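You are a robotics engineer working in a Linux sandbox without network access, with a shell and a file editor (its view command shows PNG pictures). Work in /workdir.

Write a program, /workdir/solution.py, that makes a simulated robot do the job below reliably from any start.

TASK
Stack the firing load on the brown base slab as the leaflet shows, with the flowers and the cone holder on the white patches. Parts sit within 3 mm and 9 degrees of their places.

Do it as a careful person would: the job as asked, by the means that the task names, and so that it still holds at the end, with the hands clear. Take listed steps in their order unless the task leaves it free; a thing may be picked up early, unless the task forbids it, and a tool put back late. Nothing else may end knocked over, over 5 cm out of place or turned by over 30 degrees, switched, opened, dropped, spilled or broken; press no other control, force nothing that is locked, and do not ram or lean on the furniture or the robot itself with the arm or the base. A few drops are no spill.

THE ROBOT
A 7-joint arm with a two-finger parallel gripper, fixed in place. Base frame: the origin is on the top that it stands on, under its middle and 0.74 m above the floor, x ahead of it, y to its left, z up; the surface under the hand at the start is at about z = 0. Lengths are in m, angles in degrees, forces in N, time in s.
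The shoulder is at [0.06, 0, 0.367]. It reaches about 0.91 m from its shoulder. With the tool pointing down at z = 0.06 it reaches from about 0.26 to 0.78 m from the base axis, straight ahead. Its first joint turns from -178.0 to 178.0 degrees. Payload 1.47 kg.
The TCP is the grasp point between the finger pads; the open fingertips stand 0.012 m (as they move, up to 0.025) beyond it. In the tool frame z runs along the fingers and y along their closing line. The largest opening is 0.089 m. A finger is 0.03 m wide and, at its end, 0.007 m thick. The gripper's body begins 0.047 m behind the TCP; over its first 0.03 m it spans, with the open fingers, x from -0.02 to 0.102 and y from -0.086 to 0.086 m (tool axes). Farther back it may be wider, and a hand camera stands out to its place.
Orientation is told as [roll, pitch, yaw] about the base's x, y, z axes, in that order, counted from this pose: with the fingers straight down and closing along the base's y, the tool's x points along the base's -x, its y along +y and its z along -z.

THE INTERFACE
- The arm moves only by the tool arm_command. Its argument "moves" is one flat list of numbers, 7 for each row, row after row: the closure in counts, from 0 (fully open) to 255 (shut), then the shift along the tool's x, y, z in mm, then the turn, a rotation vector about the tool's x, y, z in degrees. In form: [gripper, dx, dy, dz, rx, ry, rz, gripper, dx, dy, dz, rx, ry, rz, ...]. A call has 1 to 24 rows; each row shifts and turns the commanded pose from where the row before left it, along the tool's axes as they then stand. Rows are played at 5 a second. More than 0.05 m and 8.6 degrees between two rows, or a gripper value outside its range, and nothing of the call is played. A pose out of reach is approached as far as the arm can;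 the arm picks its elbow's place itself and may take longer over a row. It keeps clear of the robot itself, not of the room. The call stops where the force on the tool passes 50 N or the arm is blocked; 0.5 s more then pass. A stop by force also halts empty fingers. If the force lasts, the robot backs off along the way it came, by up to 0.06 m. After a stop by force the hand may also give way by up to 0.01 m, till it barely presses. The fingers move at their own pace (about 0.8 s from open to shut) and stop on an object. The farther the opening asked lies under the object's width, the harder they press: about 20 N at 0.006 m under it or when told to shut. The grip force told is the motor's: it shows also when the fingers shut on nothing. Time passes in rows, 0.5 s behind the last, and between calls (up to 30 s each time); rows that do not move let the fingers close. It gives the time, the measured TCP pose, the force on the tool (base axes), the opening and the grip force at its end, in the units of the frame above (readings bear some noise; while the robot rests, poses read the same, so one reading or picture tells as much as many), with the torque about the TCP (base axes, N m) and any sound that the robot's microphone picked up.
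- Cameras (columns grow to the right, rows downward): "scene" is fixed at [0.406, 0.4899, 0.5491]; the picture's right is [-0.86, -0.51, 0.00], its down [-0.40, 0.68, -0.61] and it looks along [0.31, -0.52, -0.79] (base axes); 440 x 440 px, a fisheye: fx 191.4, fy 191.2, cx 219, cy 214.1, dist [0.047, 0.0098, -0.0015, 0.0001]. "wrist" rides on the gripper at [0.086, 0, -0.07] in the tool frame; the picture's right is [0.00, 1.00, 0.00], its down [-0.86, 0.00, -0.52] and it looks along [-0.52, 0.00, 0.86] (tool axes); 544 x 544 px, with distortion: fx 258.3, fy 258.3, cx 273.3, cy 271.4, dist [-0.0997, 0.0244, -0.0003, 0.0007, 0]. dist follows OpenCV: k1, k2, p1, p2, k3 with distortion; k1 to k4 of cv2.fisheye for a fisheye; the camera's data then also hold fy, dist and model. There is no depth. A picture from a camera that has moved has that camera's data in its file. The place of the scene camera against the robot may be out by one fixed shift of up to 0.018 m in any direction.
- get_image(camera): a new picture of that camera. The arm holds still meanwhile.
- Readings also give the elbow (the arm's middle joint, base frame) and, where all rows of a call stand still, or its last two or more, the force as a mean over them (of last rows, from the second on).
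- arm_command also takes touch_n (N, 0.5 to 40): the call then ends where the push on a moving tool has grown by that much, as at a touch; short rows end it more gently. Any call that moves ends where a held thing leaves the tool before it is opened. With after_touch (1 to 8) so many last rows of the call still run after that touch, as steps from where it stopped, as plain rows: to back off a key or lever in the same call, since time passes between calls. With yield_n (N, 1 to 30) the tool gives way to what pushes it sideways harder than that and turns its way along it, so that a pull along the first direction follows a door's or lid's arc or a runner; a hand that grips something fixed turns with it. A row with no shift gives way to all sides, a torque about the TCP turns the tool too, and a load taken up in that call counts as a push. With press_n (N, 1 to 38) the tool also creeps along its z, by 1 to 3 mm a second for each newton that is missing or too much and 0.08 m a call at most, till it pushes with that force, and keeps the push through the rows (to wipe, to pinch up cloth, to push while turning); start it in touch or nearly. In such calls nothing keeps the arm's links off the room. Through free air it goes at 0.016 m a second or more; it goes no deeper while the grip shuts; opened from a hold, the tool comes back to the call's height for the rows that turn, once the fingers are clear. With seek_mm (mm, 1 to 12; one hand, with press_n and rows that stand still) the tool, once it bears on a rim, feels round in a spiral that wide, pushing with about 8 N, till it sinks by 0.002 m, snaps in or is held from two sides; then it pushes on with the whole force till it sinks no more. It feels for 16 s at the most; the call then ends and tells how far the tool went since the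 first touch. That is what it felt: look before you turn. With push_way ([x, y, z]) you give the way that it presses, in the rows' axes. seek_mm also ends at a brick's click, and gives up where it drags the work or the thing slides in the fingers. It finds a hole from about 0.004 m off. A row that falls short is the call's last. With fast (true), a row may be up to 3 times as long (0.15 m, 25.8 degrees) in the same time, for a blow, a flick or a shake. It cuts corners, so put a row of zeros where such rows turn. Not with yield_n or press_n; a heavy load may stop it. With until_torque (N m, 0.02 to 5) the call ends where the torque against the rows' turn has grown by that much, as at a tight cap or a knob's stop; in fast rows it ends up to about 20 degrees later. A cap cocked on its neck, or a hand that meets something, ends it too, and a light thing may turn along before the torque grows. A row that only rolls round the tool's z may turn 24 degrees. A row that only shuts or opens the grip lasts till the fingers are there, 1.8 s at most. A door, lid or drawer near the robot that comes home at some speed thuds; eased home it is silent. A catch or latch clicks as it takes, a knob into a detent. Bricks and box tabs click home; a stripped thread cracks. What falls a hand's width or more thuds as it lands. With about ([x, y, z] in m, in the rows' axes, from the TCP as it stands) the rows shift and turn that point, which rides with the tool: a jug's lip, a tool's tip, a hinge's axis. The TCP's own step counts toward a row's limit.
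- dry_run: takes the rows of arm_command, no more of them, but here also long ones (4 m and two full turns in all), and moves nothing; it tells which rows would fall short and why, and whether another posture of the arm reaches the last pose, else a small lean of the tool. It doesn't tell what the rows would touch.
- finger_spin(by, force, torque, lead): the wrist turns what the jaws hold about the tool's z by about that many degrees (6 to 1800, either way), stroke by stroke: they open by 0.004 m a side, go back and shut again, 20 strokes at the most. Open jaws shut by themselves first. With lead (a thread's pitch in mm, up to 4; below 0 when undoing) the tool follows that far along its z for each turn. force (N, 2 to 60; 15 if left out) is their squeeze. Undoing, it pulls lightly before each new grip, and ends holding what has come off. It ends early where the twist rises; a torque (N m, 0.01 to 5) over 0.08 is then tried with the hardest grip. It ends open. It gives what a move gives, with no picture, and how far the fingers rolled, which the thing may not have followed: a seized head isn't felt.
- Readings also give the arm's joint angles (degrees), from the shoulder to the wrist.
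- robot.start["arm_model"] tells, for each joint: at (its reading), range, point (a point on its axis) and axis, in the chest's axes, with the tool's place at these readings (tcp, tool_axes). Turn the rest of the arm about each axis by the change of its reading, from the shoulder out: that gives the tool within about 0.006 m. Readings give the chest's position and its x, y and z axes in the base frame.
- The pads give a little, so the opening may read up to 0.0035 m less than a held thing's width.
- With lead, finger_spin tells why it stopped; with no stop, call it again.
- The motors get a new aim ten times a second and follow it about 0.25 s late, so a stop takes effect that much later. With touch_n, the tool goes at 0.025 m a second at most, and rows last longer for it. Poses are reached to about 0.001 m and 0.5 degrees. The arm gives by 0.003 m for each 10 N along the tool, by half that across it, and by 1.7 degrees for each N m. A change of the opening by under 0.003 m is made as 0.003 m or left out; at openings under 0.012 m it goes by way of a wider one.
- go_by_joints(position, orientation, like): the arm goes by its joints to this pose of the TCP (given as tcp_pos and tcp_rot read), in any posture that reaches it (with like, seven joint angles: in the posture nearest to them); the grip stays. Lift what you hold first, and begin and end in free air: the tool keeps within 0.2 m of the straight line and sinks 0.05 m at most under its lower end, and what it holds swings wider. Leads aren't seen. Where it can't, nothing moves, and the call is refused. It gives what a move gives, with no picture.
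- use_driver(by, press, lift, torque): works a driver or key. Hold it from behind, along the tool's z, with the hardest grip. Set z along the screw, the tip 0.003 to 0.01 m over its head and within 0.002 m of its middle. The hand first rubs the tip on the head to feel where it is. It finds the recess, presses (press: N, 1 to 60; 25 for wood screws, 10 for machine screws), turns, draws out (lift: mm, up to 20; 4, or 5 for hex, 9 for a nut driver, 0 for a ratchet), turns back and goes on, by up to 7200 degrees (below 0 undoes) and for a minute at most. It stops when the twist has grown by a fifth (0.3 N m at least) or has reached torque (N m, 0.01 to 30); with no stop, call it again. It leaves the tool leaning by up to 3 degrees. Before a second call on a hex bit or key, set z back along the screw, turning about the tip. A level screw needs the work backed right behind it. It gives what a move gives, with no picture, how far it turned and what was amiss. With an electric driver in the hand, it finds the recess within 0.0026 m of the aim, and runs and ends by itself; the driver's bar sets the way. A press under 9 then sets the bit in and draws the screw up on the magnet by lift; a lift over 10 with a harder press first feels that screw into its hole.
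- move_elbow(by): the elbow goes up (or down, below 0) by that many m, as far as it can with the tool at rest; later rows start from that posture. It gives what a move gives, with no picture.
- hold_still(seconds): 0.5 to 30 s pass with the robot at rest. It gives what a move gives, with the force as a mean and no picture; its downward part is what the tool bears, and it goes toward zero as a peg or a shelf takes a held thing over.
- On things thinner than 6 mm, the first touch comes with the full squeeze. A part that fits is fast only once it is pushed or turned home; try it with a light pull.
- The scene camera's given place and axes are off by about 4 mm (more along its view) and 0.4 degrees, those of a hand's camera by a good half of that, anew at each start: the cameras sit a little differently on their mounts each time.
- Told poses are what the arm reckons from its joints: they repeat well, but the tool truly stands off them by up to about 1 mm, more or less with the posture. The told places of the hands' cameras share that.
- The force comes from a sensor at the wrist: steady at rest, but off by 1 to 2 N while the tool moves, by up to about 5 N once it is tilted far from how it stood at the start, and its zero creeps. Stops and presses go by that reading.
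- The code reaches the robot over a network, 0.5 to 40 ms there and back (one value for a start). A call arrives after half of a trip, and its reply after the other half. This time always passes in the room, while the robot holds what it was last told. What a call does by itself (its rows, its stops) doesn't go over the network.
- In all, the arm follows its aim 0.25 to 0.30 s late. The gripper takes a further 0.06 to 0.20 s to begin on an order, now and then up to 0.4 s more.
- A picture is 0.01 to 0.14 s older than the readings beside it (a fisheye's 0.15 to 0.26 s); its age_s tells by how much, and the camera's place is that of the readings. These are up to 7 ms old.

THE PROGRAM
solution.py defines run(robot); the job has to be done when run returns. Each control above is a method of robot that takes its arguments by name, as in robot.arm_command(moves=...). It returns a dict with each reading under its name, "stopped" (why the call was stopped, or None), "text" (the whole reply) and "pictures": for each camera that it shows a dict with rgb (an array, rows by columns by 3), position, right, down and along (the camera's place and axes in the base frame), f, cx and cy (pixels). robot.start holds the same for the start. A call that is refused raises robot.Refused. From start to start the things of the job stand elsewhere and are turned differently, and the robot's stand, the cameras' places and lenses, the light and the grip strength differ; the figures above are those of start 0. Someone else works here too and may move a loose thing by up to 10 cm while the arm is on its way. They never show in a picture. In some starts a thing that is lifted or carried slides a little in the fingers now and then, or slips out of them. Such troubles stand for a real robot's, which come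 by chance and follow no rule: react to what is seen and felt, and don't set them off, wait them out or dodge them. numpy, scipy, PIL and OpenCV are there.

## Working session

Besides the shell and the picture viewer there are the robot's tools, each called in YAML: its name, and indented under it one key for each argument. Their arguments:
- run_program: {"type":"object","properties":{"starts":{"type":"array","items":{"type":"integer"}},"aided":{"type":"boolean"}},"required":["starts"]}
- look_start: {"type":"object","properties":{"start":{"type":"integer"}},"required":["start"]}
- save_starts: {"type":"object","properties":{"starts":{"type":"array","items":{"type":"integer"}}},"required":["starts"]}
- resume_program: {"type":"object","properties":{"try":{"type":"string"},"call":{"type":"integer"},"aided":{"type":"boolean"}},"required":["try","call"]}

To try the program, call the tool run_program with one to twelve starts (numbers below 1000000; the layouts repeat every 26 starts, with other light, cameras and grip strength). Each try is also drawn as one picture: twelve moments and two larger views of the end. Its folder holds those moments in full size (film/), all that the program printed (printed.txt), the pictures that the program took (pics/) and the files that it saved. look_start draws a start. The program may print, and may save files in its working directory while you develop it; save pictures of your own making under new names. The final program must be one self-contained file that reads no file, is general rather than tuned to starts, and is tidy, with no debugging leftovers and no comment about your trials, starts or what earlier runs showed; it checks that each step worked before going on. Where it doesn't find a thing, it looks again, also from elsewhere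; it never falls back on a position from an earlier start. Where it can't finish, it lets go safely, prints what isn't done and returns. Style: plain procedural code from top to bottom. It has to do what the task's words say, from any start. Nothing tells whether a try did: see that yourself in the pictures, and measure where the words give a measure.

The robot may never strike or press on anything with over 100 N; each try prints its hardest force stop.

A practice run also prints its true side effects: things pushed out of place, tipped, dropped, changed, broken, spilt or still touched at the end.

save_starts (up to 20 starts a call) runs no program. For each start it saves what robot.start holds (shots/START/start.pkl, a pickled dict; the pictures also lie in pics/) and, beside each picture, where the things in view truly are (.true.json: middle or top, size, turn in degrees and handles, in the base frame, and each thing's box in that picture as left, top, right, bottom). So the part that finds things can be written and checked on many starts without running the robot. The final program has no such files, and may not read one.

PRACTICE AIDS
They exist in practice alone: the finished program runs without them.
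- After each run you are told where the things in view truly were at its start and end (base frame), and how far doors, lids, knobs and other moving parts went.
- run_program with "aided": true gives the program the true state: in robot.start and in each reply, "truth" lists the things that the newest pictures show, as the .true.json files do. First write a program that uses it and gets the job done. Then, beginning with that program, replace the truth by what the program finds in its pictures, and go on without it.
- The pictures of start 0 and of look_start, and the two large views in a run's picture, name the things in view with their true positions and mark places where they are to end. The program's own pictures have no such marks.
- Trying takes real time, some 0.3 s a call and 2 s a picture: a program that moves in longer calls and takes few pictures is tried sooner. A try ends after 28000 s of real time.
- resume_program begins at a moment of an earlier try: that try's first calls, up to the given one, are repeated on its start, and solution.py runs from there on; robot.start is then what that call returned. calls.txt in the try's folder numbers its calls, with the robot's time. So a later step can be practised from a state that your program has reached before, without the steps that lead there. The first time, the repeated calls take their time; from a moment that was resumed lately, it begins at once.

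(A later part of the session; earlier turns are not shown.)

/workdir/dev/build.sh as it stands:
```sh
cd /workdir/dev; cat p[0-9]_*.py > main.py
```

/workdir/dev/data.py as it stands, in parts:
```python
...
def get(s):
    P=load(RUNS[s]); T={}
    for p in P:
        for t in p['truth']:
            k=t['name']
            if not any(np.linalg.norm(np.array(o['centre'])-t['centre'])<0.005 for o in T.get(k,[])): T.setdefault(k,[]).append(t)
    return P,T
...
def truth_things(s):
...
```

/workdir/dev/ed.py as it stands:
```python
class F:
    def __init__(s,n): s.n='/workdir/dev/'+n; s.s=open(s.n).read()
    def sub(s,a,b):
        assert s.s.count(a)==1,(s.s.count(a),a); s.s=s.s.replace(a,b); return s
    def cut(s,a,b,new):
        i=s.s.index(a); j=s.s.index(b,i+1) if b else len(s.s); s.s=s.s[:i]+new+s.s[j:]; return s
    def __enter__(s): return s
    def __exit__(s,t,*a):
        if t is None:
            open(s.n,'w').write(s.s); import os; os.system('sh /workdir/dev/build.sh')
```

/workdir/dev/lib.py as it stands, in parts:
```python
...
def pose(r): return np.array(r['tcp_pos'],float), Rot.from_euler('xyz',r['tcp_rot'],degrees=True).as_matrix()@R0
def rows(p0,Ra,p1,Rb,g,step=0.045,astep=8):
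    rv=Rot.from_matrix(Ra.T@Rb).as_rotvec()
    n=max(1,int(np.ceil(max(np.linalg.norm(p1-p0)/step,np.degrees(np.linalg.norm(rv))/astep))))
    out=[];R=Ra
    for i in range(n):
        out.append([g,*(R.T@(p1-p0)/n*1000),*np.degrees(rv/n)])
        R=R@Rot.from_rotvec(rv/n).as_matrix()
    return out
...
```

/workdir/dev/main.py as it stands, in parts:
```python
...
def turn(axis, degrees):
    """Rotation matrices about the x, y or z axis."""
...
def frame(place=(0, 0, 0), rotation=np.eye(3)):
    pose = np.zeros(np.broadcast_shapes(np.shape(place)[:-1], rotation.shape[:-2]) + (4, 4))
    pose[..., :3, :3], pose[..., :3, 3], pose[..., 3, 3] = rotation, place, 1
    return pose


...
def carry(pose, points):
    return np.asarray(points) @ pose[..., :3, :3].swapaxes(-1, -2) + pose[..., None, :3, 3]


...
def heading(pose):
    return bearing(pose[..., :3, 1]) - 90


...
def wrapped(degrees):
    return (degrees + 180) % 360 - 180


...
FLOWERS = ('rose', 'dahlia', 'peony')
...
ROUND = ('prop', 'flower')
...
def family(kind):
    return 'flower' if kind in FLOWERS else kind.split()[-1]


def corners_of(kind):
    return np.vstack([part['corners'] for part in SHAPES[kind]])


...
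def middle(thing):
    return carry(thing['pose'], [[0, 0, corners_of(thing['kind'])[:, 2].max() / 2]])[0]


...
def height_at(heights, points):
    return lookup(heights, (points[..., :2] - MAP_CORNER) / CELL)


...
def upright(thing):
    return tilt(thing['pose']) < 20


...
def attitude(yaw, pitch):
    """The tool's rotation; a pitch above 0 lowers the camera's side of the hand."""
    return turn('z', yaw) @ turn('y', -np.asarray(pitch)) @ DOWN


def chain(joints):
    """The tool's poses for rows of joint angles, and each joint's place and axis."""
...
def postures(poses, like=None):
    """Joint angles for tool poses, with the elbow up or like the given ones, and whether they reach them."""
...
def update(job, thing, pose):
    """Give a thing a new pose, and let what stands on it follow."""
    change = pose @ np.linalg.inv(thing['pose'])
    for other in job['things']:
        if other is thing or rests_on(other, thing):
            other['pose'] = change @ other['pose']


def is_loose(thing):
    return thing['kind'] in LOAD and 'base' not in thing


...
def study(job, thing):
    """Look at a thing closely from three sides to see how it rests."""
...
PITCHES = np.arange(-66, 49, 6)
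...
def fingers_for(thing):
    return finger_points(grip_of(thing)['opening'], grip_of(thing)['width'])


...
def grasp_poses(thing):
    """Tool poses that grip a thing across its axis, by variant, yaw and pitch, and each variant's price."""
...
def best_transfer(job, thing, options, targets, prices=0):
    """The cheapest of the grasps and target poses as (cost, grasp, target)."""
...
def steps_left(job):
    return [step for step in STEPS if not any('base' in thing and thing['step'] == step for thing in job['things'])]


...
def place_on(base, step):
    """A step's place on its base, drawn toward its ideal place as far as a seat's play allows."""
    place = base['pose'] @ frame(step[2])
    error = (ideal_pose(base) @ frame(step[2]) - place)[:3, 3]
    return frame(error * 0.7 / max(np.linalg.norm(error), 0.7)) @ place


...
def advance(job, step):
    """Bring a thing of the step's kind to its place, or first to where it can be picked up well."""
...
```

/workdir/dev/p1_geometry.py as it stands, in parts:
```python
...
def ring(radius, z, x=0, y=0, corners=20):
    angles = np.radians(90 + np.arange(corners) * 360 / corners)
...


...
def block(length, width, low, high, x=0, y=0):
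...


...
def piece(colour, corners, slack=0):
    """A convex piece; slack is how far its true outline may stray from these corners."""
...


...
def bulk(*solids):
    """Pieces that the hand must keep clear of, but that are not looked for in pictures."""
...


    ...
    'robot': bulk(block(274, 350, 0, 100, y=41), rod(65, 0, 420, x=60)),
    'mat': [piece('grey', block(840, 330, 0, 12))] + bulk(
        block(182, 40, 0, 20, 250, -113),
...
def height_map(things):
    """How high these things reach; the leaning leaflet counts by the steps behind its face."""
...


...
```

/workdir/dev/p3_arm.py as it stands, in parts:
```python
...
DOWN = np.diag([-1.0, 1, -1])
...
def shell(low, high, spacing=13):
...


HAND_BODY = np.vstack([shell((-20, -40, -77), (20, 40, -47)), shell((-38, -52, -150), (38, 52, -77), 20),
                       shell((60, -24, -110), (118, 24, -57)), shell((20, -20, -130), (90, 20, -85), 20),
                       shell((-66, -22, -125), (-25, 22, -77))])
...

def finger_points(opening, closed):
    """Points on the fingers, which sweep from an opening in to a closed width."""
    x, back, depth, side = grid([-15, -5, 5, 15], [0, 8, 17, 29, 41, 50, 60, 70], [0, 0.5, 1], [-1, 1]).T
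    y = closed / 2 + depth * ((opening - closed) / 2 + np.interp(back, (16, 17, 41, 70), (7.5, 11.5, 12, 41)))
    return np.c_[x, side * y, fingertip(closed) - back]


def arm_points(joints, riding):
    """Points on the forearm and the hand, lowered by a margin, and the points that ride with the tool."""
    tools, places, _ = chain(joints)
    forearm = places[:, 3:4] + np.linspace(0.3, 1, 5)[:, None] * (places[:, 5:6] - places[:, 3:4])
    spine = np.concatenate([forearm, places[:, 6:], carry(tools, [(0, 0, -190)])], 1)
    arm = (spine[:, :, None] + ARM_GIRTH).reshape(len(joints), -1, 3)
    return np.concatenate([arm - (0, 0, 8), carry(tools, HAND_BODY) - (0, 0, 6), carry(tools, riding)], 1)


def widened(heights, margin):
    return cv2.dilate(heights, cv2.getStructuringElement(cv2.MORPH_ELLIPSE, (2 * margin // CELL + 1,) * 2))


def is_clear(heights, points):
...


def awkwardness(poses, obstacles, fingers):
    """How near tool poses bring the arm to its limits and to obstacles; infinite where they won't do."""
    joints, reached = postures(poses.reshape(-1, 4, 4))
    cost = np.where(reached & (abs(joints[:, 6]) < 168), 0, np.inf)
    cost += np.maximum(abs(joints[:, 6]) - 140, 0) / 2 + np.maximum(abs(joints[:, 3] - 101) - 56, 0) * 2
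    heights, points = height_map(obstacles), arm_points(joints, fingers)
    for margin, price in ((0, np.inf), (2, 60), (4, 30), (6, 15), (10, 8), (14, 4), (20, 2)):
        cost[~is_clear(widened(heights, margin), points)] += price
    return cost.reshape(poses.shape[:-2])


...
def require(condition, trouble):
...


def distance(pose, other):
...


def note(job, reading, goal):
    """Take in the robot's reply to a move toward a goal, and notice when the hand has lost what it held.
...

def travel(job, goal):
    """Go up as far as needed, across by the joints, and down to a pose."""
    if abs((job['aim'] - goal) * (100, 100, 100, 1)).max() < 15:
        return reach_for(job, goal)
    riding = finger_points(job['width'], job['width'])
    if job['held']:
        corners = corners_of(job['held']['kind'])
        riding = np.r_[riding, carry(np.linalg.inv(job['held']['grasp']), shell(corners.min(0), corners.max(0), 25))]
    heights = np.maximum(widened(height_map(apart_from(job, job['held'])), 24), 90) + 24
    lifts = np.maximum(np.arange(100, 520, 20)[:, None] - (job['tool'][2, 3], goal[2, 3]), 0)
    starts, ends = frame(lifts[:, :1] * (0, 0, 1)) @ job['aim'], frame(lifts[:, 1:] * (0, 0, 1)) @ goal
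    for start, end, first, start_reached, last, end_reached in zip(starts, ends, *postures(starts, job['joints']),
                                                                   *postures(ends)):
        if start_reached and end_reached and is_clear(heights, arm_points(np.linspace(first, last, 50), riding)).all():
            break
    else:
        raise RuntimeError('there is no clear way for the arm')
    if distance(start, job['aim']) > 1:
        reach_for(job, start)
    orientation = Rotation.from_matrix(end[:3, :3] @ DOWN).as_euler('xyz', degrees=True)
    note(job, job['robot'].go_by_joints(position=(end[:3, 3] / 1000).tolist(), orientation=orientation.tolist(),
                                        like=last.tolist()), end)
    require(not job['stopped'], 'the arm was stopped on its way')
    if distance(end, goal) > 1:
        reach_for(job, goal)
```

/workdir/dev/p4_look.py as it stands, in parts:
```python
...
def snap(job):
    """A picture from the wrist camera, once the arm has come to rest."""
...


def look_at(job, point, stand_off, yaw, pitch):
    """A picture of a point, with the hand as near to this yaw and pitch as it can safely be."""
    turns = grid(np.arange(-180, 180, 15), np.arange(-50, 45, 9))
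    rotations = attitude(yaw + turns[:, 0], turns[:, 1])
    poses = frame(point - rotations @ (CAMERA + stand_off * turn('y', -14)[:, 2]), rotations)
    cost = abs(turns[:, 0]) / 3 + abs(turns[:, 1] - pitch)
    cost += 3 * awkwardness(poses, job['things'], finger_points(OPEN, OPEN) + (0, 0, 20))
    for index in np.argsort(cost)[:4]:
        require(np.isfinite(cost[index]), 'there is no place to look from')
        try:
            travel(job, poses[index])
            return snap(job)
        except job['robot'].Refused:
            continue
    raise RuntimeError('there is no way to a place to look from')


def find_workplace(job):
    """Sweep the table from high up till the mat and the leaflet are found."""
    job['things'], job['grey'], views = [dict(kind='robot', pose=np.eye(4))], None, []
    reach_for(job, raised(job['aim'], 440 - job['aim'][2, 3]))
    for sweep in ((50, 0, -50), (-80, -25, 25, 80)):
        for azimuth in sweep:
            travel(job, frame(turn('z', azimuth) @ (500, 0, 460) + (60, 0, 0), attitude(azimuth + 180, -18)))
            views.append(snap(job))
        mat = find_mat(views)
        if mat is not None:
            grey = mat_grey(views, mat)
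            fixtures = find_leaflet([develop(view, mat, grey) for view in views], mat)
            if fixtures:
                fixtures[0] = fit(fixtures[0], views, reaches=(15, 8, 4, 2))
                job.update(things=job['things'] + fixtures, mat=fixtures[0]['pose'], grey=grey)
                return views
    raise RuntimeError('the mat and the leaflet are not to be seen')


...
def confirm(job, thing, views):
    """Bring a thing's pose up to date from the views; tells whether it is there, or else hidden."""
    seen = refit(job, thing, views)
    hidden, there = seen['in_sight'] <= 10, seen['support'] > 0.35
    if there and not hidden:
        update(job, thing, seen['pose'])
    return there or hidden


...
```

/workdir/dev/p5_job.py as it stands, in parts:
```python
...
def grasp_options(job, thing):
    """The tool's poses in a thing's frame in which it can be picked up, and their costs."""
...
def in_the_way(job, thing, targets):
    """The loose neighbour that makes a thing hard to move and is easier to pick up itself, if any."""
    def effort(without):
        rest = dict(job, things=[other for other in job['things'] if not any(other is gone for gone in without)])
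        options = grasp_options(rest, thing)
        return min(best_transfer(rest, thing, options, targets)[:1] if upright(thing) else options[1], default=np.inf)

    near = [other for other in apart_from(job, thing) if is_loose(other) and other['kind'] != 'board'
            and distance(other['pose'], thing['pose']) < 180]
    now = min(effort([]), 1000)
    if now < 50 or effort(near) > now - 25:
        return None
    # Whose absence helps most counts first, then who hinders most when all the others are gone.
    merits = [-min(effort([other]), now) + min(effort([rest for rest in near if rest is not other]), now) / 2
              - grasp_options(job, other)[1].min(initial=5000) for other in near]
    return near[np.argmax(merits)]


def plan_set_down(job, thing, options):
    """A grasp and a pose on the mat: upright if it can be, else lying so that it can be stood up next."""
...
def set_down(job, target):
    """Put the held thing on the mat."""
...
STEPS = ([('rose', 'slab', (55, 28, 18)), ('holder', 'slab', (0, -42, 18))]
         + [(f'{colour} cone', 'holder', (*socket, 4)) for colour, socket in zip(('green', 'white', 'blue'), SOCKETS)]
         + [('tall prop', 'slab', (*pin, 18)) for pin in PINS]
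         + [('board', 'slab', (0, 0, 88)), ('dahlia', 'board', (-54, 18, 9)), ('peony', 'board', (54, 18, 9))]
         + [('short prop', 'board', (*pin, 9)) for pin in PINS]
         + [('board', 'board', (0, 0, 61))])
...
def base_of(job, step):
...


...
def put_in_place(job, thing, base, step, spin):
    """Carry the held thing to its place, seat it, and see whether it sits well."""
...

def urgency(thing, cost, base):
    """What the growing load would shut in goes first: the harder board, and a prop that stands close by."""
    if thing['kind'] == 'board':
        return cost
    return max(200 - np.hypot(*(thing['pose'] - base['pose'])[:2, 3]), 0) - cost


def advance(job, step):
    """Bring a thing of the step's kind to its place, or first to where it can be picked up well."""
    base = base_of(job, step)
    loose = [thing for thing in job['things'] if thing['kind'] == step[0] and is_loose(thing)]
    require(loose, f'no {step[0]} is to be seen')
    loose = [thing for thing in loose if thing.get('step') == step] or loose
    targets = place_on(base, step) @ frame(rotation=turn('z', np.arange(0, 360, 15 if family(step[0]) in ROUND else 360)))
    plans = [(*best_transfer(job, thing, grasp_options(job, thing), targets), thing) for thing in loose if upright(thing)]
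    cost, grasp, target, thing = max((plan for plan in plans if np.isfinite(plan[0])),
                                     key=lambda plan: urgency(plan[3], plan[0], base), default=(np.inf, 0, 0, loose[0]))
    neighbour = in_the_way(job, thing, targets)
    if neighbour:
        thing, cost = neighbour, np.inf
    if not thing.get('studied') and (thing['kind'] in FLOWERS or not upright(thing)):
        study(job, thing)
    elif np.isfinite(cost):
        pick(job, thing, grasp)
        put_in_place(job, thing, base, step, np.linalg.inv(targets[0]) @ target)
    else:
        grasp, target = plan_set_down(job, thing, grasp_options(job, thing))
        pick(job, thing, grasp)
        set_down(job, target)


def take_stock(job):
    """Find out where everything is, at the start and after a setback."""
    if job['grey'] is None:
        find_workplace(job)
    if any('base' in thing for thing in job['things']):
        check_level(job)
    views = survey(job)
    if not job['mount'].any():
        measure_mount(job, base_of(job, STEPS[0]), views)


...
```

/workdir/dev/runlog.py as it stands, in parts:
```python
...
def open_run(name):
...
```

View /workdir/runs/017_start8/film/11_1012s.png

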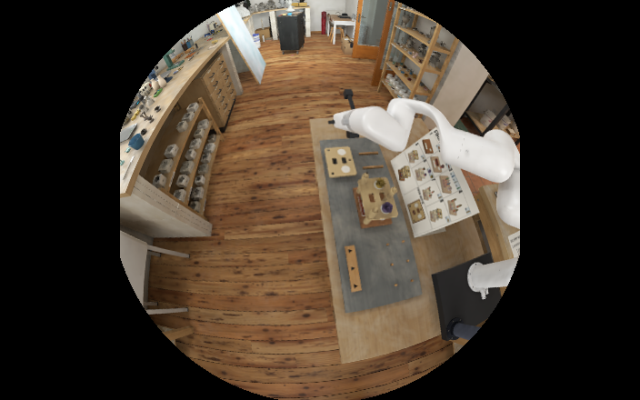

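```bash
cd /workdir/dev; cat > /tmp/s.py <<'EOF'
import sys;sys.path.insert(0,'/workdir/dev')
from runlog import *
L=open_run('017_start8')
T=m.frame((723.2,490.4,78.6),m.attitude(-176,-48))
q,ok=m.postures(T[None]); print(q,ok)
tools,pl,ax=m.chain(q); print(pl[0]); print('tool z',T[:3,2])
for t in L['things']:
    if t['kind'] in('short prop','peony','dahlia'):
        top=m.carry(t['pose'],[(0,0,m.corners_of(t['kind'])[:,2].max())])[0]
        def seg(a,b): u=np.clip((top-a)@(b-a)/((b-a)@(b-a)),0,1); p=a+u*(b-a); return round(u,2),round(np.linalg.norm(top-p)),(top-p).round()
        print(t['kind'],top,'forearm',seg(pl[0,3],pl[0,5]),'wrist',seg(pl[0,5],pl[0,6]),'hand',seg(pl[0,6],T[:3,3]), 'in tool',m.carry(np.linalg.inv(T),[top])[0])
print([ (e[3][2].round(1)) for e in L['err'] if e[1] and e[0]>398])
EOF
python /tmp/s.py; python - <<'EOF'
import cv2
a=cv2.imread('/workdir/runs/017_start8/film.png'); print(a.shape)
EOF
```

```text
[[ 40.54  80.8   -1.73  42.61 -60.28  28.88  84.3 ]] [ True]
[[ 60.     0.   367.  ]
 [ 60.     0.   367.  ]
 [279.8  188.   413.87]
 [287.2  192.25 362.07]
 [540.33 401.8  238.27]
 [540.33 401.8  238.27]
 [612.   482.62 178.97]]
tool z [ 0.74  0.05 -0.67]
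dahlia [534.04 364.64 140.  ] forearm (np.float64(1.0), 105, array([ -6., -37., -98.])) wrist (np.float64(0.16), 103, array([-17., -50., -89.])) hand (np.float64(0.0), 147, array([ -78., -118.,  -39.])) in tool [ -86.5   112.26 -187.83]
short prop [480.13 334.8  178.6 ] forearm (np.float64(0.82), 88, array([-15., -30., -82.])) wrist (np.float64(0.0), 108, array([-60., -67., -60.])) hand (np.float64(0.0), 198, array([-132., -148.,   -0.])) in tool [ -95.2   138.26 -255.18]
short prop [552.5  432.26 178.6 ] forearm (np.float64(1.0), 68, array([ 12.,  30., -60.])) wrist (np.float64(0.45), 39, array([-20.,  -6., -33.])) hand (np.float64(0.0), 78, array([-60., -50.,  -0.])) in tool [ -42.34   46.09 -196.47]
short prop [408.58 432.83 178.6 ] forearm (np.float64(0.84), 137, array([-92.,  64., -79.])) wrist (np.float64(0.0), 148, array([-132.,   31.,  -60.])) hand (np.float64(0.0), 209, array([-203.,  -50.,   -0.])) in tool [-138.38   35.49 -303.13]
peony [425.48 367.41 145.  ] forearm (np.float64(0.8), 135, array([ -64.,    8., -118.])) wrist (np.float64(0.0), 152, array([-115.,  -34.,  -93.])) hand (np.float64(0.0), 222, array([-187., -115.,  -34.])) in tool [-155.12  101.92 -271.51]
[np.float64(78.6), np.float64(89.8), np.float64(78.2), np.float64(88.9), np.float64(89.7), np.float64(87.8), np.float64(88.3), np.float64(78.0), np.float64(89.0), np.float64(89.2)]
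(1000, 1280, 3)
```

View /workdir/runs/017_start8/film.png

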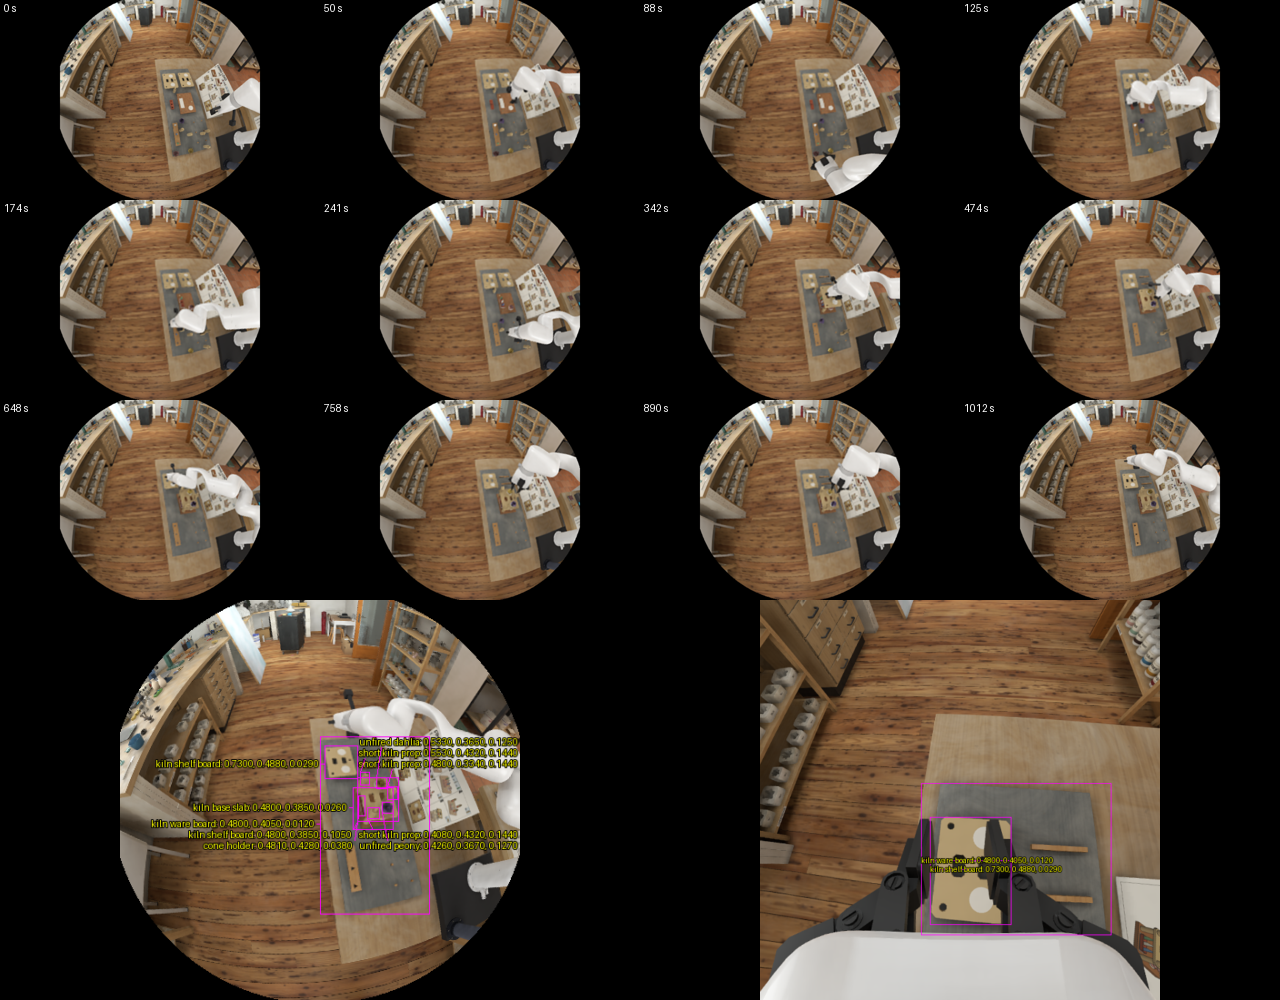

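```bash
cd /workdir/dev; cat > /tmp/e.py <<'EOF'
import sys; sys.path.insert(0,'/workdir/dev')
from ed import F
with F('p3_arm.py') as f:
    f.cut("HAND_BODY = ","def finger_points",'''HAND_BODY = np.vstack([shell((-20, -40, -77), (20, 40, -47)), shell((-38, -52, -150), (38, 52, -77)),
                       shell((60, -24, -110), (118, 24, -57)), shell((20, -20, -130), (90, 20, -85)),
                       shell((-66, -22, -125), (-25, 22, -77))])
ARM_GIRTH = np.r_[ring(48, -20, corners=10), ring(28, -56, corners=6), [(0, 0, -64)]]


''')
    f.cut("def arm_points","def widened",'''def arm_points(joints):
    """Points under the forearm and the wrist; they need obstacles widened by 14 mm."""
    tools, places, _ = chain(joints)
    forearm = places[:, 3:4] + np.linspace(0.3, 1, 8)[:, None] * (places[:, 5:6] - places[:, 3:4])
    flange = carry(tools, [(0, 0, -180)])
    wrist = places[:, 5:6] + np.linspace(1 / 3, 1, 3)[:, None] * (flange - places[:, 5:6])
    return (np.concatenate([forearm, wrist], 1)[:, :, None] + ARM_GIRTH).reshape(len(joints), -1, 3)


def hand_points(tools, riding):
    """Points on the hand, lowered by a margin, and the points that ride with it."""
    return np.concatenate([carry(tools, HAND_BODY) - (0, 0, 6), carry(tools, riding)], 1)


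''')
    f.cut("    heights, points = height_map(obstacles), arm_points","    return cost.reshape",'''    heights, arm, hand = height_map(obstacles), arm_points(joints), hand_points(poses.reshape(-1, 4, 4), fingers)
    for margin, price in ((0, np.inf), (2, 60), (4, 30), (6, 15), (10, 8), (14, 4), (20, 2)):
        cost[~is_clear(widened(heights, margin), hand)] += price
    for margin, price in ((0, np.inf), (6, 30), (14, 15)):
        cost[~is_clear(widened(heights, 14 + margin) + margin, arm)] += price
''')
    f.cut("def travel(job, goal)","    if abs((job['aim'] - goal)",'''def swing(job, goal, joints, halvings=2):
    """Go by the joints to a pose in a posture; a way that the arm refuses is taken in halves."""
    orientation = Rotation.from_matrix(goal[:3, :3] @ DOWN).as_euler('xyz', degrees=True)
    try:
        note(job, job['robot'].go_by_joints(position=(goal[:3, 3] / 1000).tolist(), orientation=orientation.tolist(),
                                            like=joints.tolist()), goal)
    except job['robot'].Refused:
        require(halvings, 'the arm finds no way')
        halfway = (job['joints'] + joints) / 2
        swing(job, chain(halfway[None])[0][0], halfway, halvings - 1)
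        swing(job, goal, joints, halvings - 1)
    require(not job['stopped'], 'the arm was stopped on its way')


def travel(job, goal):
    """Go up as far as needed, across by the joints, and down to a pose."""
''')
    f.sub('''        if start_reached and end_reached and is_clear(heights, arm_points(np.linspace(first, last, 50), riding)).all():
            break
''','''        way = np.linspace(first, last, 50)
        swept = np.concatenate([arm_points(way), hand_points(chain(way)[0], riding)], 1)
        if start_reached and end_reached and is_clear(heights, swept).all():
            break
''')
    f.cut("    orientation = Rotation.from_matrix(end[:3, :3]","    if distance(end, goal) > 1:","    swing(job, end, last)\n")
with F('p4_look.py') as f:
    f.cut("    for index in np.argsort(cost)[:4]:","def find_workplace",'''    require(np.isfinite(cost.min()), 'there is no place to look from')
    travel(job, poses[cost.argmin()])
    return snap(job)


''')
    f.sub("seen['support'] > 0.35","seen['support'] > 0.25")
with F('p1_geometry.py') as f:
    f.sub("    'mat': [piece('grey'","    'finished stack': bulk(block(190, 140, 0, 168)),\n    'mat': [piece('grey'")
with F('p5_job.py') as f:
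    f.cut("def urgency","def advance",'''def urgency(job, thing, cost):
    """What the growing stack would make harder to pick up goes first; else what costs least."""
    later = dict(job, things=job['things'] + [dict(kind='finished stack', pose=base_of(job, STEPS[0])['pose'])])
    return grasp_options(later, thing)[1].min(initial=1000) - grasp_options(job, thing)[1].min() - cost / 100


''')
    f.sub("urgency(plan[3], plan[0], base)","urgency(job, plan[3], plan[0])")
EOF
python /tmp/e.py; (python t_plan.py 0 1 2 3 4 5 6 7 8 9 10 11 12 > /tmp/pl1.txt 2>&1 &  python t_plan.py 14 16 17 18 19 20 21 22 23 24 25 > /tmp/pl2.txt 2>&1; wait); cat /tmp/pl1.txt /tmp/pl2.txt | sed 's/ q4 [0-9]*//g'
```

```text
Still running in the background as job /tmp/bash_jobs.1000/d60b37f07cdb (pid 5065).
```

```bash
cat /tmp/bash_jobs.1000/d60b37f07cdb/stdout /tmp/bash_jobs.1000/d60b37f07cdb/stderr
```

```text
0 19 50s 
1 19 52s tall prop ASIDE: 2 p6 > 0 p6
2 19 44s board: 7 p36 > 2 p36 | short prop ASIDE: 0 p-30 > 0 p-30 | short prop ASIDE: 0 p60 > 0 p-30
3 19 38s board: 13 p42 > 2 p42 | peony ASIDE: 0 p-36 > 0 p33
4 19 39s short prop ASIDE: 4 p-24 > 0 p-24 | short prop ASIDE: 0 p48 > 0 p-42
5 19 36s short prop ASIDE: 11 p-30 > 0 p-30 | short prop ASIDE: 0 p-24 > 0 p66
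6 19 47s board: 0 p54 > 6 p54
7 19 51s short prop ASIDE: 2 p0 > 0 p0 | board: 10 p42 > 2 p42
8 19 56s tall prop ASIDE: 0 p0 > 0 p0 | FAIL the board cannot be set down
9 19 63s tall prop ASIDE: 2 p0 > 0 p0 | short prop ASIDE: 0 p0 > 0 p0 | board: 12 p42 > 2 p42
10 19 43s board: 13 p42 > 2 p42
11 19 53s short prop ASIDE: 2 p0 > 0 p0 | board: 61 p42 > 2 p42
12 19 43s peony: 47 p-12 > 0 p-12
14 19 47s board: 73 p48 > 2 p48
16 19 51s board: 12 p42 > 2 p42
17 19 44s board: 13 p42 > 2 p42 | short prop ASIDE: 0 p-24 > 0 p66
18 19 48s board: 13 p42 > 2 p42
19 19 50s board: 18 p42 > 2 p42
20 19 53s tall prop ASIDE: 0 p0 > 0 p0 | board: 13 p42 > 2 p42
21 19 50s peony ASIDE: 2 p0 > 0 p0 | board: 0 p42 > 6 p42
22 19 45s short prop ASIDE: 71 p-24 > 0 p-24 | short prop ASIDE: 0 p-24 > 0 p66
23 19 49s board: 42 p42 > 2 p42
24 19 49s short prop ASIDE: 2 p0 > 0 p0 | board: 13 p42 > 2 p42
25 19 54s short prop ASIDE: 0 p0 > 0 p0 | tall prop ASIDE: 0 p48 > 0 p48 | tall prop ASIDE: 0 p-18 > 0 p72
```

```bash
cd /workdir/dev; cat > t_why.py <<'EOF'
import sys,time;sys.path.insert(0,'/workdir/dev')
from data import *
import main as m
np.set_printoptions(precision=0,suppress=True,linewidth=200)
def why(s,kind,n):
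    F,mat=truth_things(s); slab=[t for t in F if t['kind']=='slab'][0]; G=[];bases={'slab':slab}
    for st in m.STEPS[:n]:
        g=dict(kind=st[0],pose=bases[st[1]]['pose']@m.frame(st[2])); bases.setdefault(st[0],g); G.append(g)
    t=max([t for t in F if t['kind']==kind],key=lambda t:np.hypot(*(t['pose'][:2,3]-(60,0))))
    others=[x for x in F if not m.is_loose(x) or x['kind']=='board' and x is not t]+G
    P=m.grasp_poses(t)[0][:5]; print('==',s,n,m.middle(t),m.PITCHES[:10]); P=P[:,:,:10]
    Q=P.reshape(-1,4,4); q,ok=m.postures(Q); arm=m.arm_points(q); hand=m.hand_points(Q,m.fingers_for(t)); H=m.height_map(others)
    a=(arm[...,2]-m.height_at(m.widened(H,14),arm)).min(-1); h=sum(m.is_clear(m.widened(H,k),hand).astype(int) for k in (0,2,4,6,10,14,20))
    for i in range(0,len(Q),10):
        if ok[i:i+10].any(): print(int(m.wrapped(m.heading(Q[i]))),' '.join(f"{q[j,3]:2.0f}/{a[j]:3.0f}/{h[j]}" if ok[j] else '    -   ' for j in range(i,i+10)))
if __name__=='__main__':
    for s in (8,11,14): why(s,'board',8)
    why(8,'board',0)
EOF
python t_why.py
```

```text
== 8 8 [730. 488.  28.] [-66 -60 -54 -48 -42 -36 -30 -24 -18 -12]
-180 33/-38/0 34/-21/4 32/ -6/5     -        -        -        -        -        -        -   
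-176 39/-57/0 39/-21/5 38/ -5/6 35/  7/7     -        -        -        -        -        -   
-172 42/-57/0 42/-39/5 42/-13/6 40/  7/7 34/ 18/7     -        -        -        -        -   
== 11 8 [680. 538.  28.] [-66 -60 -54 -48 -42 -36 -30 -24 -18 -12]
-180 30/-57/0 32/-39/0 31/-21/0     -        -        -        -        -        -        -   
-176 39/-57/0 40/-39/0 39/-21/0 36/ -6/0 26/  8/2     -        -        -        -        -   
-172 44/-57/0 44/-47/0 43/-29/0 41/ -6/1 36/  8/3     -        -        -        -        -   
== 14 8 [ 534. -690.   28.] [-66 -60 -54 -48 -42 -36 -30 -24 -18 -12]
93 31/-39/0 32/-30/5 29/ -8/6     -        -        -        -        -        -        -   
97 36/-57/0 36/-39/6 35/-21/6 31/  5/7     -        -        -        -        -        -   
== 8 0 [730. 488.  28.] [-66 -60 -54 -48 -42 -36 -30 -24 -18 -12]
-180 33/ 31/0 34/ 49/7 32/ 67/7     -        -        -        -        -        -        -   
-176 39/ 23/0 39/ 49/7 38/ 67/7 35/ 82/7     -        -        -        -        -        -   
-172 42/ 23/0 42/ 41/7 42/ 67/7 40/ 82/7 34/ 96/7     -        -        -        -        -   
```

```bash
cd /workdir/dev; cat > /tmp/e.py <<'EOF'
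import sys; sys.path.insert(0,'/workdir/dev')
from ed import F
with F('p1_geometry.py') as f:
    f.sub("    'finished stack': bulk(block(190, 140, 0, 168)),\n","")
with F('p5_job.py') as f:
    f.cut("def urgency","def advance",'''def urgency(job, thing, cost):
    """What the growing stack would make harder to pick up goes first; else what costs least."""
    grown = [base_of(job, STEPS[0])]
    for kind, base, place in STEPS[:-1]:
        grown.append(dict(kind=kind, pose=next(other for other in grown if other['kind'] == base)['pose'] @ frame(place)))
    now = grasp_options(job, thing)[1].min()
    later = grasp_options(dict(job, things=job['things'] + grown), thing)[1].min(initial=1000 + 2 * now)
    return later - now - cost / 100


''')
EOF
python /tmp/e.py; (python t_plan.py 8 11 2 > /tmp/pl1.txt 2>&1 &  python t_plan.py 14 23 19 > /tmp/pl2.txt 2>&1; wait); cat /tmp/pl1.txt /tmp/pl2.txt | sed 's/ q4 [0-9]*//g'
cat > tr.sh <<'EOF'
# compact trace; with V=1 everything, else only what stands out
for d in "$@"; do for r in /workdir/runs/$d*; do echo "== $r"; python3 /workdir/dev/trace.py $r; tail -1 $r/printed.txt | cut -c1-60; done; done
EOF
cat > trace.py <<'EOF'
import sys,re,os
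V=os.environ.get('V'); rows=[]
for l in open(sys.argv[1]+'/trace.txt'):
    k=re.match(r'\[(\d+) (p\d+) \d+s\] (.*)',l)
    if not k: rows.append(['','',l.rstrip()]); continue
    t=re.sub(r' +\]',']',re.sub(r'\[ +','[',re.sub(' +',' ',k[3].strip())))
    if k[3].startswith(' '): rows[-1].append(t)
    else: rows.append([k[1],k[2],t])
def nums(t): return [abs(float(x)) for x in re.findall(r'-?\d+\.\d*',t[t.index('['):])] if '[' in t else [0]
def odd(t):
    if t.startswith('w'+'0') or re.match(r'w\d',t): return False
    if t.startswith('gap'): return abs(float(t.split()[1]))>2.5 or 'NO' in t
    if t.startswith('off'): return sum(x*x for x in nums(t))**.5>1.5
    if t.startswith('hand'): return max(nums(t))>2.9
    k=re.search(r' s(\d\.\d\d)',t)
    if k: return float(k[1])<0.38 or max(nums(t))>2
    return True
out=[]
for c,p,h,*rest in rows:
    o=[t for t in rest if V or odd(t)]
    if h.startswith('PICK'):
        pitch=abs(int(re.search(r' p(-?\d+)',h)[1]))
        if o or pitch>30: out.append(f'\n{c} {p} '+h[5:]+'; '+'; '.join(o)+'\n')
        else: out.append(h.split()[1][:2])
    elif h.startswith('CHECK'): out.append(f'\n{c} {p} CHECK '+'; '.join(o)+'\n' if o else 'C')
    elif h.startswith('study') and not V and float(re.search(r' s(\d\.\d\d)',h)[1])>0.5 and h.endswith('tilt 0'): pass
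    else: out.append(f'\n{c} {p} '+h.replace('; the commanded pose is now the measured one','')+' '+'; '.join(o)+'\n')
print(re.sub(r' *\n[\n ]*','\n',' '.join(out)).strip())
EOF
sh tr.sh 017_start2
```

```text
8 19 49s tall prop ASIDE: 0 p0 > 0 p0 | FAIL the board cannot be set down
11 19 56s short prop ASIDE: 2 p0 > 0 p0 | board: 61 p42 > 2 p42
2 19 46s board: 7 p36 > 2 p36 | short prop ASIDE: 0 p-30 > 0 p-30 | short prop ASIDE: 0 p60 > 0 p-30
14 19 45s board: 73 p48 > 2 p48
23 19 43s board: 42 p42 > 2 p42
19 19 52s board: 18 p42 > 2 p42
== /workdir/runs/017_start2
28 p9 survey short prop L 0.60, peony 0.49 19
43 p13 mount [0.18, -0.99, -0.7, -0.16, -0.04, -0.07]
ro
62 p17 STOP arm_command stopped in row 3: the held thing left the tool
62 p17 ## Setback: the rose slipped out of the fingers
82 p23 survey short prop L 0.75, peony 0.46 19
ro ho
132 p32 green [479 257 41] y-227 p-0; off [-1.5 -0.5]
wh C ho bl C ta ta
268 p54 tall [293 176 56] y-190 p12; hand s0.37 [-0. -0. -4.2]
C
296 p59 board [856 -172 28] y-225 p-42;
da pe C
384 p76 short [389 145 47] y-217 p-0; off [-1.7 -0.2]
sh
439 p85 study short prop s0.72 tilt 91
439 p85 short [263 -2 11] y-140 p24 lying; SET DOWN [515.8 116.2 25.2] tilt 91
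469 p90 study short prop s0.79 tilt 90
469 p90 short [481 122 24] y-186 p-54 lying; SET DOWN [530.2 69.8 12.] tilt 0
481 p91 REFUSED go_by_joints it found no way there; nothing moved [21. 34.4 -0. 95.7 -23.6 79.7 -31.1]
481 p91 ## Setback: it found no way there; nothing moved SET DOWN [411. 191.1 12.] tilt 0
C
515 p100 survey 19
sh C bo
calls 561 pics 108 1112s {'arm_command': 581, 'go_by_joints'
```

```bash
cd /workdir/dev; cat > /tmp/w8.py <<'EOF'
import sys,time;sys.path.insert(0,'/workdir/dev')
from data import *
import main as m
np.set_printoptions(precision=1,suppress=True,linewidth=200)
F,mat=truth_things(8)
job=dict(things=F,mat=mat,failed=[],held=None)
def pick(job,thing,grasp): thing['grasp']=grasp; thing.pop('sunk',0); job['held']=thing
def put(job,thing,base,step,spin): thing['pose']=base['pose']@m.frame(step[2])@spin; thing.update(base=base,step=step,tries=1)
m.pick=pick; m.put_in_place=put; m.study=lambda job,t:t.update(studied=True)
def sd(job,T): job['held']['pose']=T; print('aside',job['held']['kind'],T[:3,3])
m.set_down=sd
while m.steps_left(job)[0][0]!='board': m.advance(job,m.steps_left(job)[0])
st=m.steps_left(job)[0]
for t in F:
    if t['kind']=='board':
        o=m.grasp_options(job,t); b=m.best_transfer(job,t,o,m.place_on(m.base_of(job,st),st)[None]); print(m.middle(t),np.sort(o[1])[:5],b[0],m.urgency(job,t,b[0]) if len(o[1]) else '')
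EOF
python /tmp/w8.py
```

```text
aside tall prop [270. 405.  12.]
[730.  488.   28.5] [] inf 
[730.  323.   28.5] [4.  6.  6.8 7.9 8. ] 9.999999999999982 -0.09999999999999983
```

```bash
cd /workdir/dev; cat > /tmp/e.py <<'EOF'
import sys; sys.path.insert(0,'/workdir/dev')
from ed import F
with F('p5_job.py') as f:
    f.cut("def urgency","def take_stock",'''def urgency(job, thing, cost):
    """What the growing stack would make harder to pick up goes first; else what costs least."""
    fixed, grown = [other for other in job['things'] if not is_loose(other)], [base_of(job, STEPS[0])]
    for kind, base, place in STEPS[:-1]:
        grown.append(dict(kind=kind, pose=next(other for other in grown if other['kind'] == base)['pose'] @ frame(place)))
    now = grasp_options(dict(job, things=fixed), thing)[1].min(initial=1000)
    later = grasp_options(dict(job, things=fixed + grown), thing)[1].min(initial=1000 + 2 * now)
    return later - now - min(cost, 1000) / 100


def advance(job, step):
    """Bring a thing of the step's kind to its place, or first make it easier to pick up."""
    base = base_of(job, step)
    loose = [thing for thing in job['things'] if thing['kind'] == step[0] and is_loose(thing)]
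    require(loose, f'no {step[0]} is to be seen')
    loose = [thing for thing in loose if thing.get('step') == step] or loose
    spins = frame(rotation=turn('z', np.arange(0, 360, 15 if family(step[0]) in ROUND else 360)))
    targets = place_on(base, step) @ spins
    plans = [(thing, *best_transfer(job, thing, grasp_options(job, thing), targets)) for thing in loose if upright(thing)]
    if len(plans) > 1:
        plans.sort(key=lambda plan: urgency(job, *plan[:2]), reverse=True)
    thing, cost, grasp, target = plans[0] if plans else (loose[0], np.inf, None, None)
    neighbour = in_the_way(job, thing, targets)
    if neighbour:
        thing, cost = neighbour, np.inf
    if not thing.get('studied') and (thing['kind'] in FLOWERS or not upright(thing)):
        study(job, thing)
    elif np.isfinite(cost):
        pick(job, thing, grasp)
        put_in_place(job, thing, base, step, np.linalg.inv(targets[0]) @ target)
    else:
        grasp, target = plan_set_down(job, thing, grasp_options(job, thing))
        pick(job, thing, grasp)
        set_down(job, target)


''')
    f.sub("distance(other['pose'], thing['pose']) < 180]","distance(other['pose'], thing['pose']) < 220]")
EOF
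python /tmp/e.py; (python t_plan.py 8 11 1 > /tmp/pl1.txt 2>&1 &  python t_plan.py 14 23 25 > /tmp/pl2.txt 2>&1; wait); cat /tmp/pl1.txt /tmp/pl2.txt | sed 's/ q4 [0-9]*//g'
```

```text
8 19 50s tall prop ASIDE: 0 p0 > 0 p0 | short prop ASIDE: 0 p6 > 0 p6 | board: 22 p42 > 6 p42
11 19 51s short prop ASIDE: 2 p0 > 0 p0 | board: 61 p42 > 2 p42
1 19 44s tall prop ASIDE: 2 p6 > 0 p6
14 19 39s board: 73 p48 > 2 p48
23 19 38s board: 42 p42 > 2 p42
25 19 49s short prop ASIDE: 0 p0 > 0 p0 | tall prop ASIDE: 0 p48 > 0 p48 | tall prop ASIDE: 0 p-18 > 0 p72
```

run_program:
  starts: [8,14,25,3]
  aided: true

```text
start 8: the program ran to its end; ended at 668 s after 487 calls; force stops 0; side effects: none; picture: runs/018_start8/film.png
truly, at the start (base frame, m): kiln base slab middle [0.48, 0.385, 0.026], turned 180.0 degrees; tall kiln prop middle [0.255, 0.48, 0.056], turned 67.0 degrees; tall kiln prop middle [0.084, 0.302, 0.056], turned -36.0 degrees; tall kiln prop middle [0.209, 0.422, 0.056], turned 90.0 degrees; kiln shelf board middle [0.73, 0.488, 0.029], turned 180.0 degrees; short kiln prop middle [0.606, 0.469, 0.047], turned 20.0 degrees; short kiln prop middle [0.194, 0.309, 0.047], turned -23.0 degrees; short kiln prop middle [0.203, 0.261, 0.047], turned 32.0 degrees; kiln shelf board middle [0.73, 0.323, 0.029], turned 180.0 degrees; unfired rose middle [0.086, 0.545, 0.03], turned 26.0 degrees; unfired dahlia middle [0.082, 0.43, 0.028], turned -131.0 degrees; unfired peony middle [0.328, 0.46, 0.03], turned -34.0 degrees; cone holder middle [0.48, 0.515, 0.02], turned -180.0 degrees; green firing cone middle [0.16, 0.518, 0.041], turned 180.0 degrees; white firing cone middle [0.3, 0.518, 0.041], turned 180.0 degrees; blue firing cone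 middle [0.23, 0.518, 0.041], turned 180.0 degrees
truly, at the end (base frame, m): kiln base slab middle [0.48, 0.385, 0.026], turned 180.0 degrees; kiln shelf board middle [0.481, 0.385, 0.105], turned -180.0 degrees; short kiln prop middle [0.553, 0.433, 0.144], turned 55.0 degrees; short kiln prop middle [0.481, 0.336, 0.144], turned -2.0 degrees; short kiln prop middle [0.409, 0.433, 0.144], turned 45.0 degrees; kiln shelf board middle [0.482, 0.386, 0.166], turned -180.0 degrees; cone holder middle [0.481, 0.427, 0.038], turned -180.0 degrees; blue firing cone middle [0.452, 0.426, 0.063], turned -180.0 degrees; kiln ware board middle [0.48, 0.405, 0.012], turned 180.0 degrees; firing load leaflet middle [0.516, 0.113, 0.133], turned 179.0 degrees
calls 487 pics 88 932s {'arm_command': 518, 'go_by_joints': 173, 'hold_still': 84, 'get_image': 80}

start 14: the program ran to its end; ended at 624 s after 460 calls; force stops 0; side effects: none; picture: runs/018_start14/film.png
truly, at the start (base frame, m): kiln base slab middle [0.436, -0.438, 0.026], turned 89.0 degrees; tall kiln prop middle [0.304, -0.231, 0.056], turned -136.0 degrees; tall kiln prop middle [0.363, -0.154, 0.056], turned -157.0 degrees; tall kiln prop middle [0.319, -0.03, 0.056], turned -126.0 degrees; kiln shelf board middle [0.534, -0.69, 0.029], turned 89.0 degrees; short kiln prop middle [0.6, -0.437, 0.047], turned 180.0 degrees; short kiln prop middle [0.535, -0.147, 0.047], turned -21.0 degrees; short kiln prop middle [0.317, -0.131, 0.047], turned 146.0 degrees; kiln shelf board middle [0.369, -0.687, 0.029], turned 89.0 degrees; unfired rose middle [0.577, -0.035, 0.03], turned 130.0 degrees; unfired dahlia middle [0.452, -0.158, 0.028], turned 92.0 degrees; unfired peony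 middle [0.323, -0.356, 0.03], turned 37.0 degrees; cone holder middle [0.543, -0.516, 0.02], turned 73.0 degrees; green firing cone middle [0.575, -0.121, 0.041], turned 89.0 degrees; white firing cone middle [0.572, -0.261, 0.041], turned 89.0 degrees; blue firing cone middle [0.574, -0.191, 0.041], turned 89.0 degrees
truly, at the end (base frame, m): kiln base slab middle [0.436, -0.438, 0.026], turned 89.0 degrees; tall kiln prop middle [0.485, -0.367, 0.074], turned 1.0 degrees; kiln shelf board middle [0.436, -0.438, 0.105], turned 89.0 degrees; short kiln prop middle [0.386, -0.437, 0.144], turned -97.0 degrees; short kiln prop middle [0.482, -0.511, 0.144], turned 35.0 degrees; short kiln prop middle [0.485, -0.367, 0.144], turned -150.0 degrees; kiln shelf board middle [0.436, -0.438, 0.166], turned 89.0 degrees; unfired rose middle [0.409, -0.382, 0.048], turned 118.0 degrees; unfired peony middle [0.418, -0.383, 0.127], turned 141.0 degrees; cone holder middle [0.478, -0.438, 0.038], turned 89.0 degrees; blue firing cone middle [0.478, -0.409, 0.063], turned 89.0 degrees; kiln ware board middle [0.456, -0.439, 0.012], turned 89.0 degrees; firing load leaflet middle [0.172, -0.377, 0.133], turned 90.0 degrees
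Setback: the fingers missed the peony
calls 460 pics 87 855s {'arm_command': 430, 'go_by_joints': 194, 'hold_still': 86, 'get_image': 82}

start 25: the program ran to its end; ended at 1139 s after 848 calls; force stops 0; side effects: none; picture: runs/018_start25/film.png
truly, at the start (base frame, m): kiln base slab middle [0.504, -0.199, 0.026], turned 46.0 degrees; tall kiln prop middle [0.845, 0.139, 0.013], turned 137.0 degrees; tall kiln prop middle [0.71, 0.031, 0.056], turned 65.0 degrees; tall kiln prop middle [0.653, 0.131, 0.056], turned 57.0 degrees; kiln shelf board middle [0.405, -0.451, 0.029], turned 46.0 degrees; short kiln prop middle [0.672, 0.183, 0.047], turned -132.0 degrees; short kiln prop middle [0.672, 0.062, 0.047], turned -99.0 degrees; short kiln prop middle [0.745, 0.127, 0.047], turned 180.0 degrees; kiln shelf board middle [0.286, -0.336, 0.029], turned 46.0 degrees; unfired rose middle [0.769, 0.055, 0.03], turned 39.0 degrees; unfired dahlia middle [0.839, 0.007, 0.028], turned 110.0 degrees; unfired peony middle [0.637, -0.303, 0.03], turned 172.0 degrees; cone holder middle [0.611, -0.239, 0.02], turned 46.0 degrees; green firing cone middle [0.821, -0.061, 0.041], turned 46.0 degrees; white firing cone middle [0.724, -0.161, 0.041], turned 46.0 degrees; blue firing cone middle [0.773, -0.111, 0.041], turned 46.0 degrees
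truly, at the end (base frame, m): kiln base slab middle [0.504, -0.199, 0.026], turned 46.0 degrees; tall kiln prop middle [0.588, -0.18, 0.074], turned -128.0 degrees; tall kiln prop middle [0.468, -0.164, 0.074], turned 50.0 degrees; kiln shelf board middle [0.505, -0.199, 0.166], turned 46.0 degrees; short kiln prop middle [0.588, -0.18, 0.144], turned -22.0 degrees; short kiln prop middle [0.469, -0.164, 0.144], turned 176.0 degrees; kiln shelf board middle [0.505, -0.199, 0.105], turned 46.0 degrees; unfired rose middle [0.523, -0.139, 0.048], turned 44.0 degrees; unfired dahlia middle [0.454, -0.227, 0.125], turned 104.0 degrees; unfired peony middle [0.529, -0.148, 0.127], turned -179.0 degrees; cone holder middle [0.535, -0.229, 0.038], turned 46.0 degrees; green firing cone middle [0.515, -0.25, 0.063], turned 46.0 degrees; kiln ware board middle [0.518, -0.213, 0.012], turned 46.0 degrees; firing load leaflet middle [0.295, -0.017, 0.133], turned 45.0 degrees
Setback: the hand did not get where it was sent
Setback: the tall prop cannot be picked up
Setback: the tall prop cannot be picked up
Setback: the tall prop cannot be picked up
Setback: the tall prop cannot be picked up
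Setback: the short prop is not where it was seen
calls 848 pics 172 1488s {'arm_command': 672, 'go_by_joints': 399, 'hold_still': 160, 'get_image': 150}

start 3: the program ran to its end; ended at 655 s after 496 calls; force stops 0; side effects: none; picture: runs/018_start3/film.png
truly, at the start (base frame, m): kiln base slab middle [0.612, -0.067, 0.026], turned 135.0 degrees; tall kiln prop middle [0.644, -0.215, 0.056], turned 89.0 degrees; tall kiln prop middle [0.35, 0.046, 0.056], turned 135.0 degrees; tall kiln prop middle [0.322, 0.099, 0.056], turned 94.0 degrees; kiln shelf board middle [0.861, -0.171, 0.029], turned 135.0 degrees; short kiln prop middle [0.564, -0.209, 0.047], turned 122.0 degrees; short kiln prop middle [0.431, 0.126, 0.047], turned -163.0 degrees; short kiln prop middle [0.37, 0.149, 0.047], turned 160.0 degrees; kiln shelf board middle [0.745, -0.288, 0.029], turned 135.0 degrees; unfired rose middle [0.454, 0.318, 0.03], turned 139.0 degrees; unfired dahlia middle [0.476, 0.18, 0.028], turned -39.0 degrees; unfired peony middle [0.259, 0.219, 0.021], turned 93.0 degrees; cone holder middle [0.69, 0.043, 0.02], turned -158.0 degrees; green firing cone middle [0.479, 0.253, 0.041], turned 135.0 degrees; white firing cone middle [0.578, 0.154, 0.041], turned 135.0 degrees; blue firing cone middle [0.529, 0.204, 0.041], turned 135.0 degrees
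truly, at the end (base frame, m): kiln base slab middle [0.612, -0.067, 0.026], turned 135.0 degrees; tall kiln prop middle [0.577, -0.102, 0.074], turned 92.0 degrees; kiln shelf board middle [0.613, -0.067, 0.105], turned 135.0 degrees; short kiln prop middle [0.697, -0.085, 0.144], turned -136.0 degrees; short kiln prop middle [0.577, -0.102, 0.144], turned 163.0 degrees; kiln shelf board middle [0.612, -0.067, 0.166], turned 135.0 degrees; unfired rose middle [0.552, -0.047, 0.048], turned 135.0 degrees; unfired peony middle [0.562, -0.042, 0.127], turned -74.0 degrees; cone holder middle [0.641, -0.037, 0.038], turned 135.0 degrees; blue firing cone middle [0.62, -0.016, 0.063], turned 135.0 degrees; kiln ware board middle [0.626, -0.053, 0.012], turned 135.0 degrees; firing load leaflet middle [0.425, -0.258, 0.133], turned 133.0 degrees
calls 496 pics 92 934s {'arm_command': 499, 'go_by_joints': 184, 'hold_still': 94, 'get_image': 91}
```

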